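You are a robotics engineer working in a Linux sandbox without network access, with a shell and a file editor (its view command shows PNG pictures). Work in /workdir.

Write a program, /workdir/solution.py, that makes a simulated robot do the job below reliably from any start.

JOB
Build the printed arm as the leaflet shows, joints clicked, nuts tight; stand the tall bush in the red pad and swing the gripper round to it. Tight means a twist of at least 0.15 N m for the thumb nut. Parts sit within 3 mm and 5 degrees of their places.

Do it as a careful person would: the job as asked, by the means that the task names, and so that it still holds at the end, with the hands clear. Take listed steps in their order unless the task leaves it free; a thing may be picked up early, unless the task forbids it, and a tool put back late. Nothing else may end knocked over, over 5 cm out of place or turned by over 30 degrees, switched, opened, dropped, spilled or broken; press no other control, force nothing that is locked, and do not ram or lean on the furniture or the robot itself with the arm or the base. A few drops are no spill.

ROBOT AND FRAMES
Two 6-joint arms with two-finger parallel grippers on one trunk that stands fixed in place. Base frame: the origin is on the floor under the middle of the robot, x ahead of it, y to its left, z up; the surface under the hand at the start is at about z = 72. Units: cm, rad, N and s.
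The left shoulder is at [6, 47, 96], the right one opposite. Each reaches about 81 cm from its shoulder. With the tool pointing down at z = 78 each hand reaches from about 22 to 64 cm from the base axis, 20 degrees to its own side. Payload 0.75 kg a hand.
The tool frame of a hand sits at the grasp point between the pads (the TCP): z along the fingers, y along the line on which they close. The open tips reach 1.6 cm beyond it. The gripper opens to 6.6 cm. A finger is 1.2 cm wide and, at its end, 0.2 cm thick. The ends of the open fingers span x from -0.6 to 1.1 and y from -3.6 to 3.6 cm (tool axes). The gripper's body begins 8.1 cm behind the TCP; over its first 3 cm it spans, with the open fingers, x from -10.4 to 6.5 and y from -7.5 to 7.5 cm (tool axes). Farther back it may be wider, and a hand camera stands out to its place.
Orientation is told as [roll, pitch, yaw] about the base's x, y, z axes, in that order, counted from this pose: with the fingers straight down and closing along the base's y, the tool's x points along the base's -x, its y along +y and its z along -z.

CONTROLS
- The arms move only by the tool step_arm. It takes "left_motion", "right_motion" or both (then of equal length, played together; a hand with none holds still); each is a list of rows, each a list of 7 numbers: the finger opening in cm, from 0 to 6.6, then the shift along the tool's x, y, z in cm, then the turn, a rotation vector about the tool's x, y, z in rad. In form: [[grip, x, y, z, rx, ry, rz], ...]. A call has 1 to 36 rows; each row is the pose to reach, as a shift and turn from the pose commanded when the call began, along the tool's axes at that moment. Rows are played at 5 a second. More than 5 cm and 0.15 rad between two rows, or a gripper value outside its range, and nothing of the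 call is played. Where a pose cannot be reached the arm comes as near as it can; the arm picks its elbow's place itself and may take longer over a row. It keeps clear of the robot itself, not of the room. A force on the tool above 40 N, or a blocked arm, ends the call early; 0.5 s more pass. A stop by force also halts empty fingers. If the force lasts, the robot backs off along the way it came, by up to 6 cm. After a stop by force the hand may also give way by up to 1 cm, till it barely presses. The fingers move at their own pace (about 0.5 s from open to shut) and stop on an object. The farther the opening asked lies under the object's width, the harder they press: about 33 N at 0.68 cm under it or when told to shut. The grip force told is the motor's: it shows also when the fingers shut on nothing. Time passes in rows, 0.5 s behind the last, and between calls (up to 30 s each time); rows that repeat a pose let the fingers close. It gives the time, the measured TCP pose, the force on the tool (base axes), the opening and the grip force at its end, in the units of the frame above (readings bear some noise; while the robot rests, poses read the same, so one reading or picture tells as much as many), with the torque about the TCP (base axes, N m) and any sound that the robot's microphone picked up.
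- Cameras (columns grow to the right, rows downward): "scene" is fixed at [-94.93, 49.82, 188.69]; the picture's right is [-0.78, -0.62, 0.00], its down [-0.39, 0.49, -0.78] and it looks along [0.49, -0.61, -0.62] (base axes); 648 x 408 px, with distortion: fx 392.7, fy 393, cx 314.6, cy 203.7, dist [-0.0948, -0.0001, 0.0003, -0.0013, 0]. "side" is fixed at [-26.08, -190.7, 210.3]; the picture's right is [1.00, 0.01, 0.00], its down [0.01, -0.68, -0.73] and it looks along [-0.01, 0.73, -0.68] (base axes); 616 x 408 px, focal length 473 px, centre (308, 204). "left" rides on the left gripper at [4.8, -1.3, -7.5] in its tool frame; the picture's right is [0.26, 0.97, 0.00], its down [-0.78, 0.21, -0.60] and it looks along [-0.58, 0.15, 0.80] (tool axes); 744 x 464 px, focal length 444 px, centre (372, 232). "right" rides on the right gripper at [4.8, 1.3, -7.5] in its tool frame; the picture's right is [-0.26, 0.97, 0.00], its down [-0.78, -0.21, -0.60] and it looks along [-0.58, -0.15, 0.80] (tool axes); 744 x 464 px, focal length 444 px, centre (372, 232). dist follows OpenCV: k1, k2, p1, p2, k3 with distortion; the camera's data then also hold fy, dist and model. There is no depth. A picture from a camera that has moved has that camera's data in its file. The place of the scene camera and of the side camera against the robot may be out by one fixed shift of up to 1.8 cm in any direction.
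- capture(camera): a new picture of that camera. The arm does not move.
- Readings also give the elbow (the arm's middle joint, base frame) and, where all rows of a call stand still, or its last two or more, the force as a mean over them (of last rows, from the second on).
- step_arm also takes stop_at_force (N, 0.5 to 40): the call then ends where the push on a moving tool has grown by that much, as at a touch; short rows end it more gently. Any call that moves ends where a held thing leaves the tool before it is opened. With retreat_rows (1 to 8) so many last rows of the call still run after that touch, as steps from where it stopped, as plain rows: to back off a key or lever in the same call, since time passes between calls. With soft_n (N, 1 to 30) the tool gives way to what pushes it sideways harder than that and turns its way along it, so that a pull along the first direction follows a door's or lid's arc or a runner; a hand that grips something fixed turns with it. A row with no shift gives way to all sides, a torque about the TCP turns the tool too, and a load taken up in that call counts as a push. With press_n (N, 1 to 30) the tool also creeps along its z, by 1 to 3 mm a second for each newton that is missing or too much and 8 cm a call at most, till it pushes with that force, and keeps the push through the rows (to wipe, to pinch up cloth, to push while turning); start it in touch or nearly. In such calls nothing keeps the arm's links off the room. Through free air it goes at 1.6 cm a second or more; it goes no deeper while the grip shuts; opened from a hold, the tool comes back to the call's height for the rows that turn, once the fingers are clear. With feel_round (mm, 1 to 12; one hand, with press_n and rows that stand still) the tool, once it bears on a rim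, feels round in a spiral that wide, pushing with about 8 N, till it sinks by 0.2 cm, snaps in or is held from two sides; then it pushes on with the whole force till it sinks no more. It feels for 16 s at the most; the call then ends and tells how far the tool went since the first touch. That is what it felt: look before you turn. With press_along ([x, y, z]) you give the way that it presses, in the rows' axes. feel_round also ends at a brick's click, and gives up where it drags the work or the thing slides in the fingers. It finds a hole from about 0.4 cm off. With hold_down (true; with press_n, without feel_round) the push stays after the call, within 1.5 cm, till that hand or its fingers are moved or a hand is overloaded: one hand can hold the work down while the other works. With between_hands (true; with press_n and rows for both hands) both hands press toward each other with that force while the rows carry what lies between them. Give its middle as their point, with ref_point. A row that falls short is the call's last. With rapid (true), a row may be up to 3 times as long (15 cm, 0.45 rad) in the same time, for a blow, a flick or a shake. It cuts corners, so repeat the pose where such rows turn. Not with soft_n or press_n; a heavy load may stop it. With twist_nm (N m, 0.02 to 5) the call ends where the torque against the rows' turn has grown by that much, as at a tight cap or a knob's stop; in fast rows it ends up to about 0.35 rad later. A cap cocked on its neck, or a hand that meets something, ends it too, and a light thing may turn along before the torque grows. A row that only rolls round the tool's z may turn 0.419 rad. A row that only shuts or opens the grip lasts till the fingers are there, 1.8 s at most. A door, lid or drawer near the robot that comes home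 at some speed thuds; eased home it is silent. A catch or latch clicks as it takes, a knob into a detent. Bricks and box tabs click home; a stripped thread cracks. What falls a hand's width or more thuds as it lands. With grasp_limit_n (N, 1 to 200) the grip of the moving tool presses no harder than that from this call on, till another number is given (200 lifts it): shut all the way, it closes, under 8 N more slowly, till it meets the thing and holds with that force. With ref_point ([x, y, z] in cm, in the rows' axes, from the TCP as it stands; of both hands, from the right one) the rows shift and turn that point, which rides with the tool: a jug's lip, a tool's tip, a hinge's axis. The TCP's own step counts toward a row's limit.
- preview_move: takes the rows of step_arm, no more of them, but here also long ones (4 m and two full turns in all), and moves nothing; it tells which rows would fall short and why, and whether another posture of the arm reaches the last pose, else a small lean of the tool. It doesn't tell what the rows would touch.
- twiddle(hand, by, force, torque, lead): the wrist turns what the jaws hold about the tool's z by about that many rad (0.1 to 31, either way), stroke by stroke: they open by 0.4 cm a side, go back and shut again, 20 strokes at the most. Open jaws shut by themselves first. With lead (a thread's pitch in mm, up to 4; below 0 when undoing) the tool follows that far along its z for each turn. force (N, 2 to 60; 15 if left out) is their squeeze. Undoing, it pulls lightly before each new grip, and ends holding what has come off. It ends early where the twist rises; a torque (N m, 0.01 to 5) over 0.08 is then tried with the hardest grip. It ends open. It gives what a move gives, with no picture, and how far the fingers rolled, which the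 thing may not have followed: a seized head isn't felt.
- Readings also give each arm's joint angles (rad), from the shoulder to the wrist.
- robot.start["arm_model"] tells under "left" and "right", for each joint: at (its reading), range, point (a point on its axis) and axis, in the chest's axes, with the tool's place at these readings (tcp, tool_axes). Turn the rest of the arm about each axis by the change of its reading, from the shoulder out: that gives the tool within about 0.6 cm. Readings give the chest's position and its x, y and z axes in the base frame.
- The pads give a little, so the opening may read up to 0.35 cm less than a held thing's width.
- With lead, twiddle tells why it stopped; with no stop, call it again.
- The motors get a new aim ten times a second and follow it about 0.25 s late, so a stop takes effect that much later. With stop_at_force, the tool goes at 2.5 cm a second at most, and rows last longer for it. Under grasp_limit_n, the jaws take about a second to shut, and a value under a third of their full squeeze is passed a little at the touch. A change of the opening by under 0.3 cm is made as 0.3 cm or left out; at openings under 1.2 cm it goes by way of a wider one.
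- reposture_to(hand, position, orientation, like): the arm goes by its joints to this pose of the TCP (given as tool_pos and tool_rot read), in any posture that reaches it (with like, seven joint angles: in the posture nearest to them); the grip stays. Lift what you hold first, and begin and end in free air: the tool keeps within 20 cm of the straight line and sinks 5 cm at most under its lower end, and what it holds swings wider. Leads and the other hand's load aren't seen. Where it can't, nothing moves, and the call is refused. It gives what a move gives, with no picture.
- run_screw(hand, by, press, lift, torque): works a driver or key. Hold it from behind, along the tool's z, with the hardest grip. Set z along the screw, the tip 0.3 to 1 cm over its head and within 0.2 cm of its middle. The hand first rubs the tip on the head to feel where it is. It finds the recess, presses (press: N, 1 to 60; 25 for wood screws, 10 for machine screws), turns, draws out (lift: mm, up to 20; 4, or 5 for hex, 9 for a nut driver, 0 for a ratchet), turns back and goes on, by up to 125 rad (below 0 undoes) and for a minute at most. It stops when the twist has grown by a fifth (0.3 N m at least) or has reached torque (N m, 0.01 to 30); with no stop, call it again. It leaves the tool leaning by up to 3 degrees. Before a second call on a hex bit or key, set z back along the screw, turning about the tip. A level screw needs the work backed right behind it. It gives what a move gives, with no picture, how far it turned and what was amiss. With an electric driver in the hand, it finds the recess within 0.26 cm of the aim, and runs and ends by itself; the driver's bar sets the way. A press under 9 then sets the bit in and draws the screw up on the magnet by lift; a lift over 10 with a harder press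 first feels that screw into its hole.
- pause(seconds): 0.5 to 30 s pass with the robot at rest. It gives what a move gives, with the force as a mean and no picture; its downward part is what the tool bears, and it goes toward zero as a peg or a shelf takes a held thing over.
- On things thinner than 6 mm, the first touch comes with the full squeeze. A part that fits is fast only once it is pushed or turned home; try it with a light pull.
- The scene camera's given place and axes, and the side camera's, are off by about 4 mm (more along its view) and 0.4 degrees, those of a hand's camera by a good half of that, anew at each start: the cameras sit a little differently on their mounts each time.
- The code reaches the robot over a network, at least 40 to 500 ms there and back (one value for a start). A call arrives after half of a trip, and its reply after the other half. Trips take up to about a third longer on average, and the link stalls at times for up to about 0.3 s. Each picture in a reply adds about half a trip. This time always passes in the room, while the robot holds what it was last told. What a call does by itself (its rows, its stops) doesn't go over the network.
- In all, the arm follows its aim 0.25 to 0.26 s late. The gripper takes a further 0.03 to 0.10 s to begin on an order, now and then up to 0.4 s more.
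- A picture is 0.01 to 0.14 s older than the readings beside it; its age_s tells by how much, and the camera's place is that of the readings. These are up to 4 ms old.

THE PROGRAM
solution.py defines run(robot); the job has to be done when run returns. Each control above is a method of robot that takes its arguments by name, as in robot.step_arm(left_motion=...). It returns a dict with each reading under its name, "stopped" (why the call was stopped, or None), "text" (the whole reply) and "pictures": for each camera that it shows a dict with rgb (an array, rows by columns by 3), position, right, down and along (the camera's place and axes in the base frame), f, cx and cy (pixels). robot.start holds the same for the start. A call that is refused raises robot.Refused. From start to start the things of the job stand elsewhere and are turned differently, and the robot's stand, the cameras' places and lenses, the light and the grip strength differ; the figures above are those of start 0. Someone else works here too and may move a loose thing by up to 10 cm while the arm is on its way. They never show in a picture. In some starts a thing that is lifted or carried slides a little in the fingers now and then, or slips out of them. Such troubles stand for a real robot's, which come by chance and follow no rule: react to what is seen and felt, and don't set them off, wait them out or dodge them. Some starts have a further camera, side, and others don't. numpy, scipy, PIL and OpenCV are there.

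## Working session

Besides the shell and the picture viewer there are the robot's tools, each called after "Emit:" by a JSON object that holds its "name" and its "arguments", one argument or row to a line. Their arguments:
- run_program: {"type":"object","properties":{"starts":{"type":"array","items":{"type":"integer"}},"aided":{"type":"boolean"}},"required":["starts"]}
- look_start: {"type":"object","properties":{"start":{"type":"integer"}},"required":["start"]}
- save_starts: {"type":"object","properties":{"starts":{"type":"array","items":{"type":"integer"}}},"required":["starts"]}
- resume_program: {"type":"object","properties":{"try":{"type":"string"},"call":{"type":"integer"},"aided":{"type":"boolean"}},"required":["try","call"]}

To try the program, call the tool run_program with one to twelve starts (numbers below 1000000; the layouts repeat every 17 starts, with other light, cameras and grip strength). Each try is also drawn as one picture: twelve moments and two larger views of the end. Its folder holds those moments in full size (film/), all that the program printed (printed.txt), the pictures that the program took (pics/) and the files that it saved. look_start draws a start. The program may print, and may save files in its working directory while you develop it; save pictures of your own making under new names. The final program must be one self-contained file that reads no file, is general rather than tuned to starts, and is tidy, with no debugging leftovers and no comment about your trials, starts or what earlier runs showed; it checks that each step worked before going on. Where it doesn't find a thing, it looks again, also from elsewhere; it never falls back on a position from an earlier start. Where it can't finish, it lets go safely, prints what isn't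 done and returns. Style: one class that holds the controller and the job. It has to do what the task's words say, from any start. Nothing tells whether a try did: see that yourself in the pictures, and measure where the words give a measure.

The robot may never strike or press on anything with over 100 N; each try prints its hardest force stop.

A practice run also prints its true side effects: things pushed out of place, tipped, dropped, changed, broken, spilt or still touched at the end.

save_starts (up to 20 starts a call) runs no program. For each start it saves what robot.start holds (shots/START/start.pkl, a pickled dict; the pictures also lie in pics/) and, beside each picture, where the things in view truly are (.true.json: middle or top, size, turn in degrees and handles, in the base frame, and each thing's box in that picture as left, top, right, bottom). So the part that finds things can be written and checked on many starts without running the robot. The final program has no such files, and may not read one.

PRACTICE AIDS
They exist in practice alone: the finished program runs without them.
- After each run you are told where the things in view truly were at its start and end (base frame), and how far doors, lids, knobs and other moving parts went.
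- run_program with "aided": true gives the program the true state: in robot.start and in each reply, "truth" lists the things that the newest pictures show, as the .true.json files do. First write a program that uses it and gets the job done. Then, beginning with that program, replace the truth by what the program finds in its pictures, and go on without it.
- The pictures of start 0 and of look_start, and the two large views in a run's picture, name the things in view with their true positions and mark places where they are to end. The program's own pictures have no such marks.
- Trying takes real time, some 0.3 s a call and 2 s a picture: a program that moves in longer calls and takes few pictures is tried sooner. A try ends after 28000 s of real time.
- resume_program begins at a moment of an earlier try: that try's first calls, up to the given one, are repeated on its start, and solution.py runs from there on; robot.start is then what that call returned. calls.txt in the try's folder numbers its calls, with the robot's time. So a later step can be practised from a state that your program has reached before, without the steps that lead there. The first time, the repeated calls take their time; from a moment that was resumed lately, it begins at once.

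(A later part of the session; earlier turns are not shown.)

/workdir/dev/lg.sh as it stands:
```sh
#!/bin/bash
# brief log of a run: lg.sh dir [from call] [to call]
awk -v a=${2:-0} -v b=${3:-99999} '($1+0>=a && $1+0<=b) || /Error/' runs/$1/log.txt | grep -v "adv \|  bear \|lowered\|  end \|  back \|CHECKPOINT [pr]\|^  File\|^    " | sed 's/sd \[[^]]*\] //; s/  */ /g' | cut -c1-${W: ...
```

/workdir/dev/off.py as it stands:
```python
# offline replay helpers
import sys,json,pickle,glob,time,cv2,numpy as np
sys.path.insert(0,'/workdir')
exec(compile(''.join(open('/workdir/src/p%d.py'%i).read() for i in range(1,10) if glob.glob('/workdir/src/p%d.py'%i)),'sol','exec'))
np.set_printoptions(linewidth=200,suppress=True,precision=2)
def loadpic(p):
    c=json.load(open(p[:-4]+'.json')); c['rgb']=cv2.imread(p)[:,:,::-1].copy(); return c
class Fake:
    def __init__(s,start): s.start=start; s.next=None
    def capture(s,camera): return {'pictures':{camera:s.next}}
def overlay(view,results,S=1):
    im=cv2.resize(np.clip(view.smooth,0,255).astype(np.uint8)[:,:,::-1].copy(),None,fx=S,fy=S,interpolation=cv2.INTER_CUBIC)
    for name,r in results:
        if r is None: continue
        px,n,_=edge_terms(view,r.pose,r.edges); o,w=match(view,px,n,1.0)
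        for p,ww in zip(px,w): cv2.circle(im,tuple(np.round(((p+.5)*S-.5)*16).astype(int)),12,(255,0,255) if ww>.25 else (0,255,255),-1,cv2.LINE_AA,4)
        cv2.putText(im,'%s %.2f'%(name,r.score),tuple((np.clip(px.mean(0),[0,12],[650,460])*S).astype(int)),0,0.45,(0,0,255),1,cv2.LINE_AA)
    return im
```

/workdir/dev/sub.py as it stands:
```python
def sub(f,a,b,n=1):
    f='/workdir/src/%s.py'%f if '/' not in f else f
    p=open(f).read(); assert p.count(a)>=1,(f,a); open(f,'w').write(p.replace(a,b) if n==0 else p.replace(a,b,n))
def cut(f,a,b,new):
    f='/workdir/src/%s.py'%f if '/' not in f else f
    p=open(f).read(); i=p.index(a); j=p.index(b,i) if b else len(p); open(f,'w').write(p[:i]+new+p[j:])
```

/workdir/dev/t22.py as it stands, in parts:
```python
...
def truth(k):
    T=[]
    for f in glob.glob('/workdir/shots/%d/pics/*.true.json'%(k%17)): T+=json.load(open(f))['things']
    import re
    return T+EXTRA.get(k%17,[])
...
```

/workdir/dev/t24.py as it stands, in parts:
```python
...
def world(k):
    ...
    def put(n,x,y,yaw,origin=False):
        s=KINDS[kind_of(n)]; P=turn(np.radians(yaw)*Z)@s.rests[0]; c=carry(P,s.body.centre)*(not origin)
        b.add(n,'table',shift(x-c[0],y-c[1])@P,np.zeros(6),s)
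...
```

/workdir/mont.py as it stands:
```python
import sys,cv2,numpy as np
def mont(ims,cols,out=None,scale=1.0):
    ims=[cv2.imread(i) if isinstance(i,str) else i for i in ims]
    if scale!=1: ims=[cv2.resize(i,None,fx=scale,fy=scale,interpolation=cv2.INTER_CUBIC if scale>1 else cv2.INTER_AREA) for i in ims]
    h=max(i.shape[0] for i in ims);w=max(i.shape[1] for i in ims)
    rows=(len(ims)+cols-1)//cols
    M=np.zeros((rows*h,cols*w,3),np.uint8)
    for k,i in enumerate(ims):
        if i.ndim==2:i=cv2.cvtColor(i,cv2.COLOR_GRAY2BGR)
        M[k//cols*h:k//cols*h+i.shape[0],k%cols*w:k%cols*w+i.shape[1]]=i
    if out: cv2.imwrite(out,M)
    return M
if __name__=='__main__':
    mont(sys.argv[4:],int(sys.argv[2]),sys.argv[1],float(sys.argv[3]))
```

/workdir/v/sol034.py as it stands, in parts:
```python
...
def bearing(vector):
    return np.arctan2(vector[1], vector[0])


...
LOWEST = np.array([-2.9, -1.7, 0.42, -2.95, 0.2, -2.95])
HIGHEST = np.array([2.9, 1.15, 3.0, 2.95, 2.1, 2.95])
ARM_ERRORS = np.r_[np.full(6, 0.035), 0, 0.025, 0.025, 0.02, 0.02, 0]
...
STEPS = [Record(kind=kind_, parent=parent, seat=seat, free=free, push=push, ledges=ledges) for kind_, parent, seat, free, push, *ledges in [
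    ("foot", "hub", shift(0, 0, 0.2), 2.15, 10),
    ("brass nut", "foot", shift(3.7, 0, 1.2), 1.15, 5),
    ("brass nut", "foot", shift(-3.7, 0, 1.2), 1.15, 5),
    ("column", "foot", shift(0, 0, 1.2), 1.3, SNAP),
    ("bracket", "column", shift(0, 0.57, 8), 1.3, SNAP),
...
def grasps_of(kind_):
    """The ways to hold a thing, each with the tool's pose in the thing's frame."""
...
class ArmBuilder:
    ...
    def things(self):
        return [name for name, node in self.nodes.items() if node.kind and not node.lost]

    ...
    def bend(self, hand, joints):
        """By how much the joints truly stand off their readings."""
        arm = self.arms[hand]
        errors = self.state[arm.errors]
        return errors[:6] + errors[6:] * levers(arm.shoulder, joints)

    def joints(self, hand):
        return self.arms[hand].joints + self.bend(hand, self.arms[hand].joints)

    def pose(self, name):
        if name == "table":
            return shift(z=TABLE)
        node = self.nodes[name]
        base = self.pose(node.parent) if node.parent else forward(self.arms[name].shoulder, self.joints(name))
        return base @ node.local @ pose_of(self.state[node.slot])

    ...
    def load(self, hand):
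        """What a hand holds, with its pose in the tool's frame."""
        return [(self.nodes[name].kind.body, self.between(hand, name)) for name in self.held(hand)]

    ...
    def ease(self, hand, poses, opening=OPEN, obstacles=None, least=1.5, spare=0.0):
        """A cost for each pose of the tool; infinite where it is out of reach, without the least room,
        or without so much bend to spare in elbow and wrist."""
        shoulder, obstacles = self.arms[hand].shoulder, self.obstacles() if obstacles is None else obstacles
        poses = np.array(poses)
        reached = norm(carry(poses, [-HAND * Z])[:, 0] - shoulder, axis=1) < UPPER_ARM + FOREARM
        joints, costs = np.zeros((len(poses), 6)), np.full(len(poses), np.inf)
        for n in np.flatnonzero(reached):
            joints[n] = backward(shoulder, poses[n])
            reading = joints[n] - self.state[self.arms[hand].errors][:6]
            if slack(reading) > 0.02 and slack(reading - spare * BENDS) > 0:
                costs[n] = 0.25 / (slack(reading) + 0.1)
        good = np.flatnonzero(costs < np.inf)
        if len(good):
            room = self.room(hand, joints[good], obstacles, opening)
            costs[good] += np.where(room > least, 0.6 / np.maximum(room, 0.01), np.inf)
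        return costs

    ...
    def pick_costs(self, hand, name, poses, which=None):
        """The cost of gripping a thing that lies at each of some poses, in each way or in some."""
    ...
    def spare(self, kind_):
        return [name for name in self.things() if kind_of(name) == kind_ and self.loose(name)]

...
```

```bash
cd /workdir/dev; (cd ..; dev/lg.sh 028_start12 | grep plan | cut -c1-90); cat > t44.py <<'E'
from t24 import *
for k,kd in ((14,'clamp'),(16,'column')):
    b=world(k); print(k,{n:b.pose(n)[:2,3].round().tolist()+[round(np.degrees(bearing(b.pose(n)[:3,0])))] for n in b.things()})
    for s in STEPS:
        n=b.spare(s.kind)[0] if b.spare(s.kind) else None
        print(s.kind,[b.pick_costs(h,kd,[b.pose(kd)])[0].min().round(1) for h in b.arms])
        if s.kind==kd: break
        if n: b.put(n,s.parent,s.seat,np.zeros(6))
    G=grasps_of(kd)
    for h in b.arms:
        T=np.array([b.pose(kd)@g.pose for g in G]); c=b.ease(h,T,4.0,[],-9); print(h,(c<np.inf).sum(),sorted({(int(np.degrees(g.tilt)),g.width) for g,x in zip(G,c) if x<np.inf})[:12])
E
python3 t44.py
```

```text
725 0 plan black nut 1 to bracket 2.9 left w2.1 t48 r0 
995 1576 plan black nut 2 to bracket 2.9 left w2.1 t42 r0 
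14 {'stand': [52.0, -4.0, -90], 'hub': [52.0, -4.0, -75], 'leaflet': [65.0, -22.0, -93], 'foot': [49.0, 21.0, -77], 'column': [56.0, 10.0, -111], 'bracket': [68.0, 10.0, -56], 'motor': [34.0, 8.0, -104], 'clamp': [47.0, 0.0, -93], 'brass nut 1': [40.0, 22.0, 156], 'brass nut 2': [46.0, 9.0, 165], 'black nut 1': [35.0, 24.0, -147], 'black nut 2': [33.0, 15.0, 163], 'upper arm': [56.0, -22.0, -91], 'forearm': [48.0, -28.0, -6], 'body': [50.0, -16.0, -86], 'finger 1': [42.0, -32.0, -118], 'finger 2': [50.0, -24.0, -89], 'bush': [34.0, -25.0, -85]}
foot [np.float64(inf), np.float64(inf)]
brass nut [np.float64(inf), np.float64(inf)]
brass nut [np.float64(inf), np.float64(inf)]
column [np.float64(inf), np.float64(inf)]
bracket [np.float64(inf), np.float64(inf)]
motor [np.float64(inf), np.float64(inf)]
clamp [np.float64(inf), np.float64(inf)]
left 65 [(10, 2.18), (20, 2.18), (28, 2.18), (35, 2.18), (42, 2.18), (48, 2.18), (55, 2.18), (62, 2.18), (70, 2.18)]
right 72 [(10, 2.18), (20, 2.18), (28, 2.18), (35, 2.18), (42, 2.18), (48, 2.18), (55, 2.18), (62, 2.18), (70, 2.18)]
16 {'stand': [52.0, -4.0, -90], 'hub': [52.0, -4.0, -75], 'leaflet': [67.0, -27.0, -100], 'foot': [56.0, 15.0, -64], 'column': [67.0, -2.0, -127], 'bracket': [70.0, 11.0, -93], 'motor': [36.0, 9.0, -92], 'clamp': [44.0, -5.0, -65], 'brass nut 1': [38.0, 22.0, -167], 'brass nut 2': [46.0, 16.0, 159], 'black nut 1': [44.0, 23.0, -145], 'black nut 2': [40.0, 18.0, -165], 'upper arm': [58.0, -26.0, -83], 'forearm': [49.0, -24.0, -11], 'cap': [41.0, -20.0, -65], 'body': [55.0, -16.0, -82], 'finger 1': [40.0, -33.0, -91], 'finger 2': [36.0, -37.0, -98], 'bush': [39.0, -25.0, -91]}
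foot [np.float64(inf), np.float64(inf)]
brass nut [np.float64(inf), np.float64(inf)]
brass nut [np.float64(inf), np.float64(inf)]
column [np.float64(inf), np.float64(inf)]
left 0 []
right 0 []
```

```bash
cd /workdir/dev; python3 - <<'E'
import pickle,json,glob
st=pickle.load(open('/workdir/shots/0/start.pkl','rb')); print(st['arm_model']['right']['range'])
import numpy as np
mx=0
for f in glob.glob('/workdir/runs/*/leads.txt'):
    q=np.array([json.loads(l)[5] for l in open(f)]); 
    if q[:,1].max()>1.05: print(f[14:-10],q[:,1].max().round(2),end='; ')
for k in (14,16):
    for f in glob.glob('/workdir/shots/%d/pics/*scene.true.json'%k):
        T=json.load(open(f)); T=T if isinstance(T,list) else T[list(T)[0]]
        print(k,[(t['name'],t['centre'],t['yaw']) for t in T if 'column' in t['name'] or 'clamp' in t['name']])
E
ls ../shots/14 ../shots/14/pics; grep -n "def truth" -A6 t22.py
```

```text
[[-3.05433, 3.05433], [-1.81514, 1.22173], [0.0, 0.0], [0.03491, 3.10669], [-3.05433, 3.05433], [-1.8326, 2.19911], [-3.05433, 3.05433]]
032_start12 1.11; 027_start0 1.06; 031_start12 1.12; 026_start1 1.11; 024_start4 1.11; 033_start12 1.12; 024_start7 1.12; 027_start7 1.12; 020_start0 1.05; 027_start1 1.27; 034_start12 1.16; 024_start0 1.07; ../shots/14:
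pics
start.pkl

../shots/14/pics:
000_left.json
000_left.png
000_left.true.json
000_right.json
000_right.png
000_right.true.json
000_scene.json
000_scene.png
000_scene.true.json
000_side.json
000_side.png
000_side.true.json
4:def truth(k):
5-    T=[]
6-    for f in glob.glob('/workdir/shots/%d/pics/*.true.json'%(k%17)): T+=json.load(open(f))['things']
7-    import re
8-    return T+EXTRA.get(k%17,[])
9-EXTRA={10:[dict(name='thumb nut',centre=c,yaw=0) for c in ()]}
10-def err(T,kind,pose):Traceback (most recent call last):
  File "<stdin>", line 11, in <module>
TypeError: 'float' object is not iterable
```

```bash
cd /workdir/dev; python3 - <<'E'
from sub import *
sub('p2','HIGHEST = np.array([2.9, 1.15, 3.0, 2.95, 2.1, 2.95])','HIGHEST = np.array([2.9, 1.21, 3.0, 2.95, 2.1, 2.95])')
sub('p5','reading = joints[n] - self.state[self.arms[hand].errors][:6]','reading = joints[n] - bend')
sub('p5','        poses = np.array(poses)\n        reached','        poses, bend = np.array(poses), self.bend(hand, STRETCHED)\n        reached')
sub('p2','BENDS = ','STRETCHED = np.array([0, 0.9, 1, 0, 1, 0])\nBENDS = ')
from t24 import *
for k in (14,16): print(k,{(t['name'],*t['centre'],t['yaw']) for t in truth(k) if 'column' in t['name'] or 'clamp' in t['name']})
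import glob
for f in glob.glob('/workdir/runs/03[1-4]*/ck/*.pkl')[:1]+glob.glob('/workdir/runs/027*/ck/7*.pkl')[:3]:
    from t31 import load
    b=load(f); print([b.bend(h,np.array([0, 0.9, 1, 0, 1, 0])).round(3).tolist() for h in b.arms])
E
python3 t44.py | tail -8 | cut -c1-200; python3 -c "
import cv2,numpy as np
a=[cv2.imread('/workdir/shots/%d/pics/000_%s.png'%(k,h)) for k in (14,16) for h in ('left','right')]
cv2.imwrite('/workdir/v/a.png',np.vstack([np.hstack(a[:2]),np.hstack(a[2:])]))"
```

```text
14 {('arm column', 56.3, 10.5, 76.6, -111.0), ('motor clamp', 47.3, 0.3, 72.5, -93.0)}
16 {('motor clamp', 43.5, -5.0, 72.5, -65.0), ('arm column', 67.2, -2.2, 76.6, -127.0)}
[[-0.004, -0.005, 0.011, -0.011, -0.027, -0.005], [-0.029, 0.002, -0.006, 0.05, 0.049, -0.031]]
[[0.001, -0.001, -0.006, -0.001, -0.023, -0.074], [0.005, 0.007, -0.012, -0.008, -0.033, -0.015]]
[[0.001, -0.001, -0.006, -0.001, -0.023, -0.074], [0.005, 0.007, -0.012, -0.008, -0.032, -0.015]]
[[0.001, -0.002, -0.005, -0.001, -0.023, -0.074], [0.005, 0.007, -0.012, -0.007, -0.032, -0.014]]
right 82 [(10, 2.18), (20, 2.18), (28, 2.18), (35, 2.18), (42, 2.18), (48, 2.18), (55, 2.18), (62, 2.18), (70, 2.18), (80, 2.18)]
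16 {'stand': [52.0, -4.0, -90], 'hub': [52.0, -4.0, -75], 'leaflet': [67.0, -27.0, -100], 'foot': [56.0, 15.0, -64], 'column': [67.0, -2.0, -127], 'bracket': [70.0, 11.0, -93], 'motor': [36.0, 9.0, -9
foot [np.float64(inf), np.float64(inf)]
brass nut [np.float64(inf), np.float64(inf)]
brass nut [np.float64(inf), np.float64(inf)]
column [np.float64(inf), np.float64(inf)]
left 0 []
right 0 []
```

View /workdir/v/a.png

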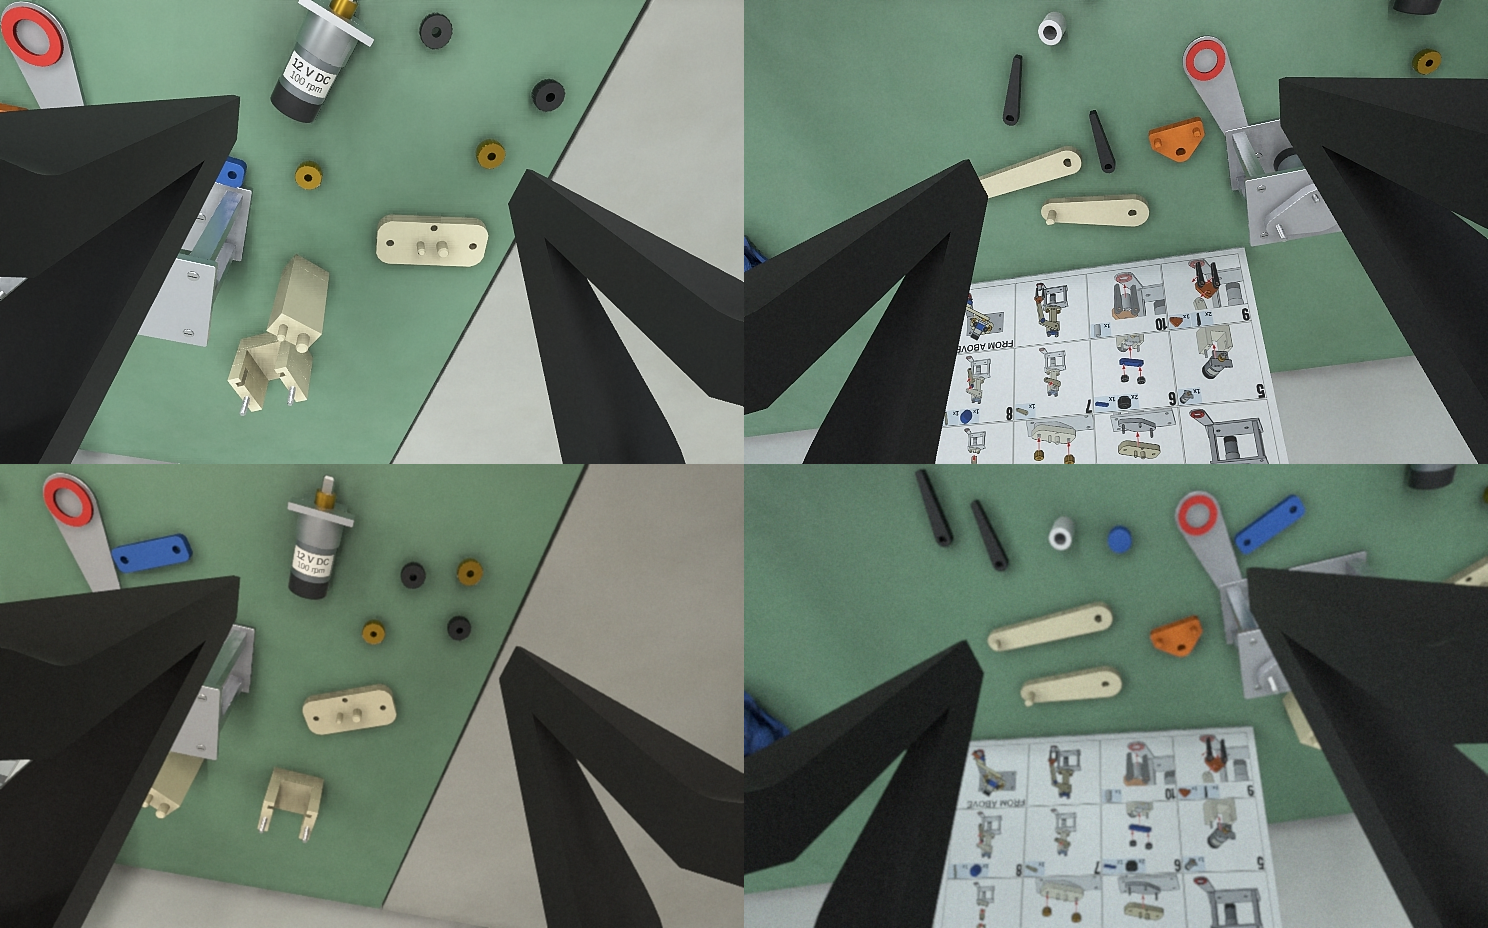

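```bash
cd /workdir; sed -n 1,28p src/p1.py; sed -n 146,208p src/p1.py; grep -n "rests\|\.round\b" src/*.py dev/harness.py dev/t22.py dev/t24*.py | grep -v "\.round(" | cut -c1-140
```

```text
"""Build the printed arm, stand the bush in the red pad and swing the gripper round to it.

Units are cm, rad and N. A pose is a 4x4 matrix; a twist is a shift and a turn, six numbers.
One Kalman filter holds the poses of all things and the errors of both arms. It is fed by
matching the edges of solid models in the pictures of the two hand cameras.
"""
from functools import lru_cache
from itertools import product
from types import SimpleNamespace as Record

import cv2
import numpy as np
from numpy.linalg import norm
from scipy.linalg import block_diag
from scipy.ndimage import binary_fill_holes
from scipy.optimize import lsq_linear
from scipy.spatial import ConvexHull
from scipy.spatial.transform import Rotation

X, Y, Z = np.eye(3)
HERE = np.eye(4)
PI = np.pi
TABLE = 72.0
OPEN = 6.6
OTHER = {"left": "right", "right": "left"}


# ------------------------------------------------------------------ rigid motions
def solid(prisms=(), holes=(), plain=(), hulls=(), marks=()):
    """A rigid body of convex pieces.

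    prisms are (outline, bottom, top[, pose]); their edges are looked for in pictures, and so are
    the rims of holes (outline, level, side) and the marks (start, end, normal). plain prisms and
    hulls (lists of corners) only take up room.
    """
    pieces, edges = [np.array(corners, float) for corners in hulls], [np.zeros((0, 13))]
    for number, (outline, bottom, top, *pose) in enumerate([*prisms, *plain]):
        pose = pose[0] if pose else HERE
        (low, low_next, normals), (high, high_next, _) = sides(outline, bottom), sides(outline, top)
        pieces.append(carry(pose, np.r_[low, high]))
        for i, normal in enumerate(normals if number < len(prisms) else ()):
            edges += [edge(low[i], low_next[i], -Z, normal, False, pose),
                      edge(high[i], high_next[i], Z, normal, False, pose),
                      edge(low[i], high[i], normals[i - 1], normal, normals[i - 1] @ normal > 0.9, pose)]
    planes, skin = [], []
    for corners in pieces:
        hull = ConvexHull(corners)
        planes.append(hull.equations[np.unique(hull.equations.round(4) + 0.0, axis=0, return_index=True)[1]])
        pairs = {tuple(sorted(pair)) for a, b, c in hull.simplices for pair in ((a, b), (b, c), (a, c))}
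        skin += [corners] + [spread(corners[a], corners[b], 0.3) for a, b in sorted(pairs)]
    corners, skin = np.concatenate(pieces), np.concatenate(skin)
    centre = (corners.min(0) + corners.max(0)) / 2
    radius = norm(corners - centre, axis=1).max()
    grid = np.floor(skin / np.clip(radius / 12, 0.3, 1.0))
    body = Record(pieces=pieces, corners=corners, centre=centre, radius=radius, planes=np.concatenate(planes),
                  starts=np.cumsum([0] + [len(p) for p in planes[:-1]]),
                  skin=skin[np.unique(grid, axis=0, return_index=True)[1]])
    edges = np.concatenate(edges)
    rims = [edge(a, b, side * Z, side * Z) for outline, level, side in holes for a, b, _ in zip(*sides(outline, level))]
    lines = [edge(a, b, normal, normal) for a, b, normal in marks]
    body.edges = np.concatenate([edges[real_edges(body, edges)], *rims, *lines])
    return body


def real_edges(body, edges):
    """False for the seams between pieces and for edges that are buried."""
    point, first, second = edges[:, :3], 0.03 * edges[:, 6:9], 0.03 * edges[:, 9:12]
    square = (np.abs(np.sum(first * second, 1)) < 2e-4)[:, None]
    steps = first - second * square, second - first * square, first + second
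    a, b, c = (distance(body, point + step) < -1e-3 for step in steps)
    return ~(a | b) | (c & (a != b))


def distance(body, points):
    """A lower bound of each point's distance from a body; below zero inside it."""
    heights = points @ body.planes[:, :3].T + body.planes[:, 3]
    return np.maximum.reduceat(heights, body.starts, axis=-1).min(-1)


def gaps(first, poses, second, enough):
    """The room between two bodies for a stack of poses of the first in the second's frame."""
    room = np.full(len(poses), float(enough))
    for body, other, placed in ((first, second, poses), (second, first, inverse(poses))):
        near = np.flatnonzero(distance(other, carry(placed, [body.centre])[:, 0]) < body.radius + enough)
        points = carry(placed[near], body.skin)
        low, high = other.corners.min(0) - enough, other.corners.max(0) + enough
        which, index = np.nonzero(np.all((points > low) & (points < high), -1))
        np.minimum.at(room, near[which], distance(other, points[which, index]))
    return room


src/p1.py:420:    for yaw in [0] if kind.round else np.linspace(0, 2 * PI, int(2 * PI * kind.body.radius / step / 1.5), endpoint=False):
src/p1.py:438:            found += [(merit[i], group[i]) for i in np.argsort(-merit)[:4 if kind.round else 1]]
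src/p2.py:155:def kind(body, colours, count=1, rests=(HERE,), round_=False, sighted=0.95, filled=0.85, bare=0.85, score=0.48):
src/p2.py:163:                  step=np.clip(body.radius / 20, 0.25, 1.0), count=count, rests=rests, round=round_, sighted=sighted, filled=f
src/p2.py:181:        rests=[shift(z=11.95)], sighted=0.6, bare=0.55, score=0.45),
src/p2.py:206:        rests=[shift(z=1.88) @ turn(-0.025 * X)], filled=0.65, score=0.4),
src/p2.py:304:    count = 18 if KINDS[kind_].round else 2 if kind_ == "clamp" else 1
src/p3.py:203:        names = [name for name in self.things() if self.borne(name) and not self.nodes[name].kind.round]
src/p3.py:250:            for rest in sort.rests:
src/p3.py:253:                    flat = adjoint(inverse(rest)) * np.multiply(ON_TABLE, [1, 1, 1, 1, 1, 0.01 if sort.round else 1])
src/p3.py:284:        flat = adjoint(inverse(rest)) * np.multiply(ON_TABLE, [4, 4, 1, 1, 1, 0.01 if sort.round else 1])
src/p6.py:146:        return shift(*pose[:2, 3]) @ turn(bearing(pose[:3, 0]) * Z) @ self.nodes[name].kind.rests[0]
src/p6.py:419:        middle = shift(*-sort.body.centre * [1, 1, 0]) @ sort.rests[0]
src/p6.py:420:        yaws = [0] if sort.round else np.arange(12) * PI / 6
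dev/t22.py:14:    return norm(c-t['centre']),0 if KINDS[kind].round else (np.degrees(wrap(bearing(pose[:3,0])-np.radians(t['yaw']))) if kind
dev/t24.py:7:        s=KINDS[kind_of(n)]; P=turn(np.radians(yaw)*Z)@s.rests[0]; c=carry(P,s.body.centre)*(not origin)
```

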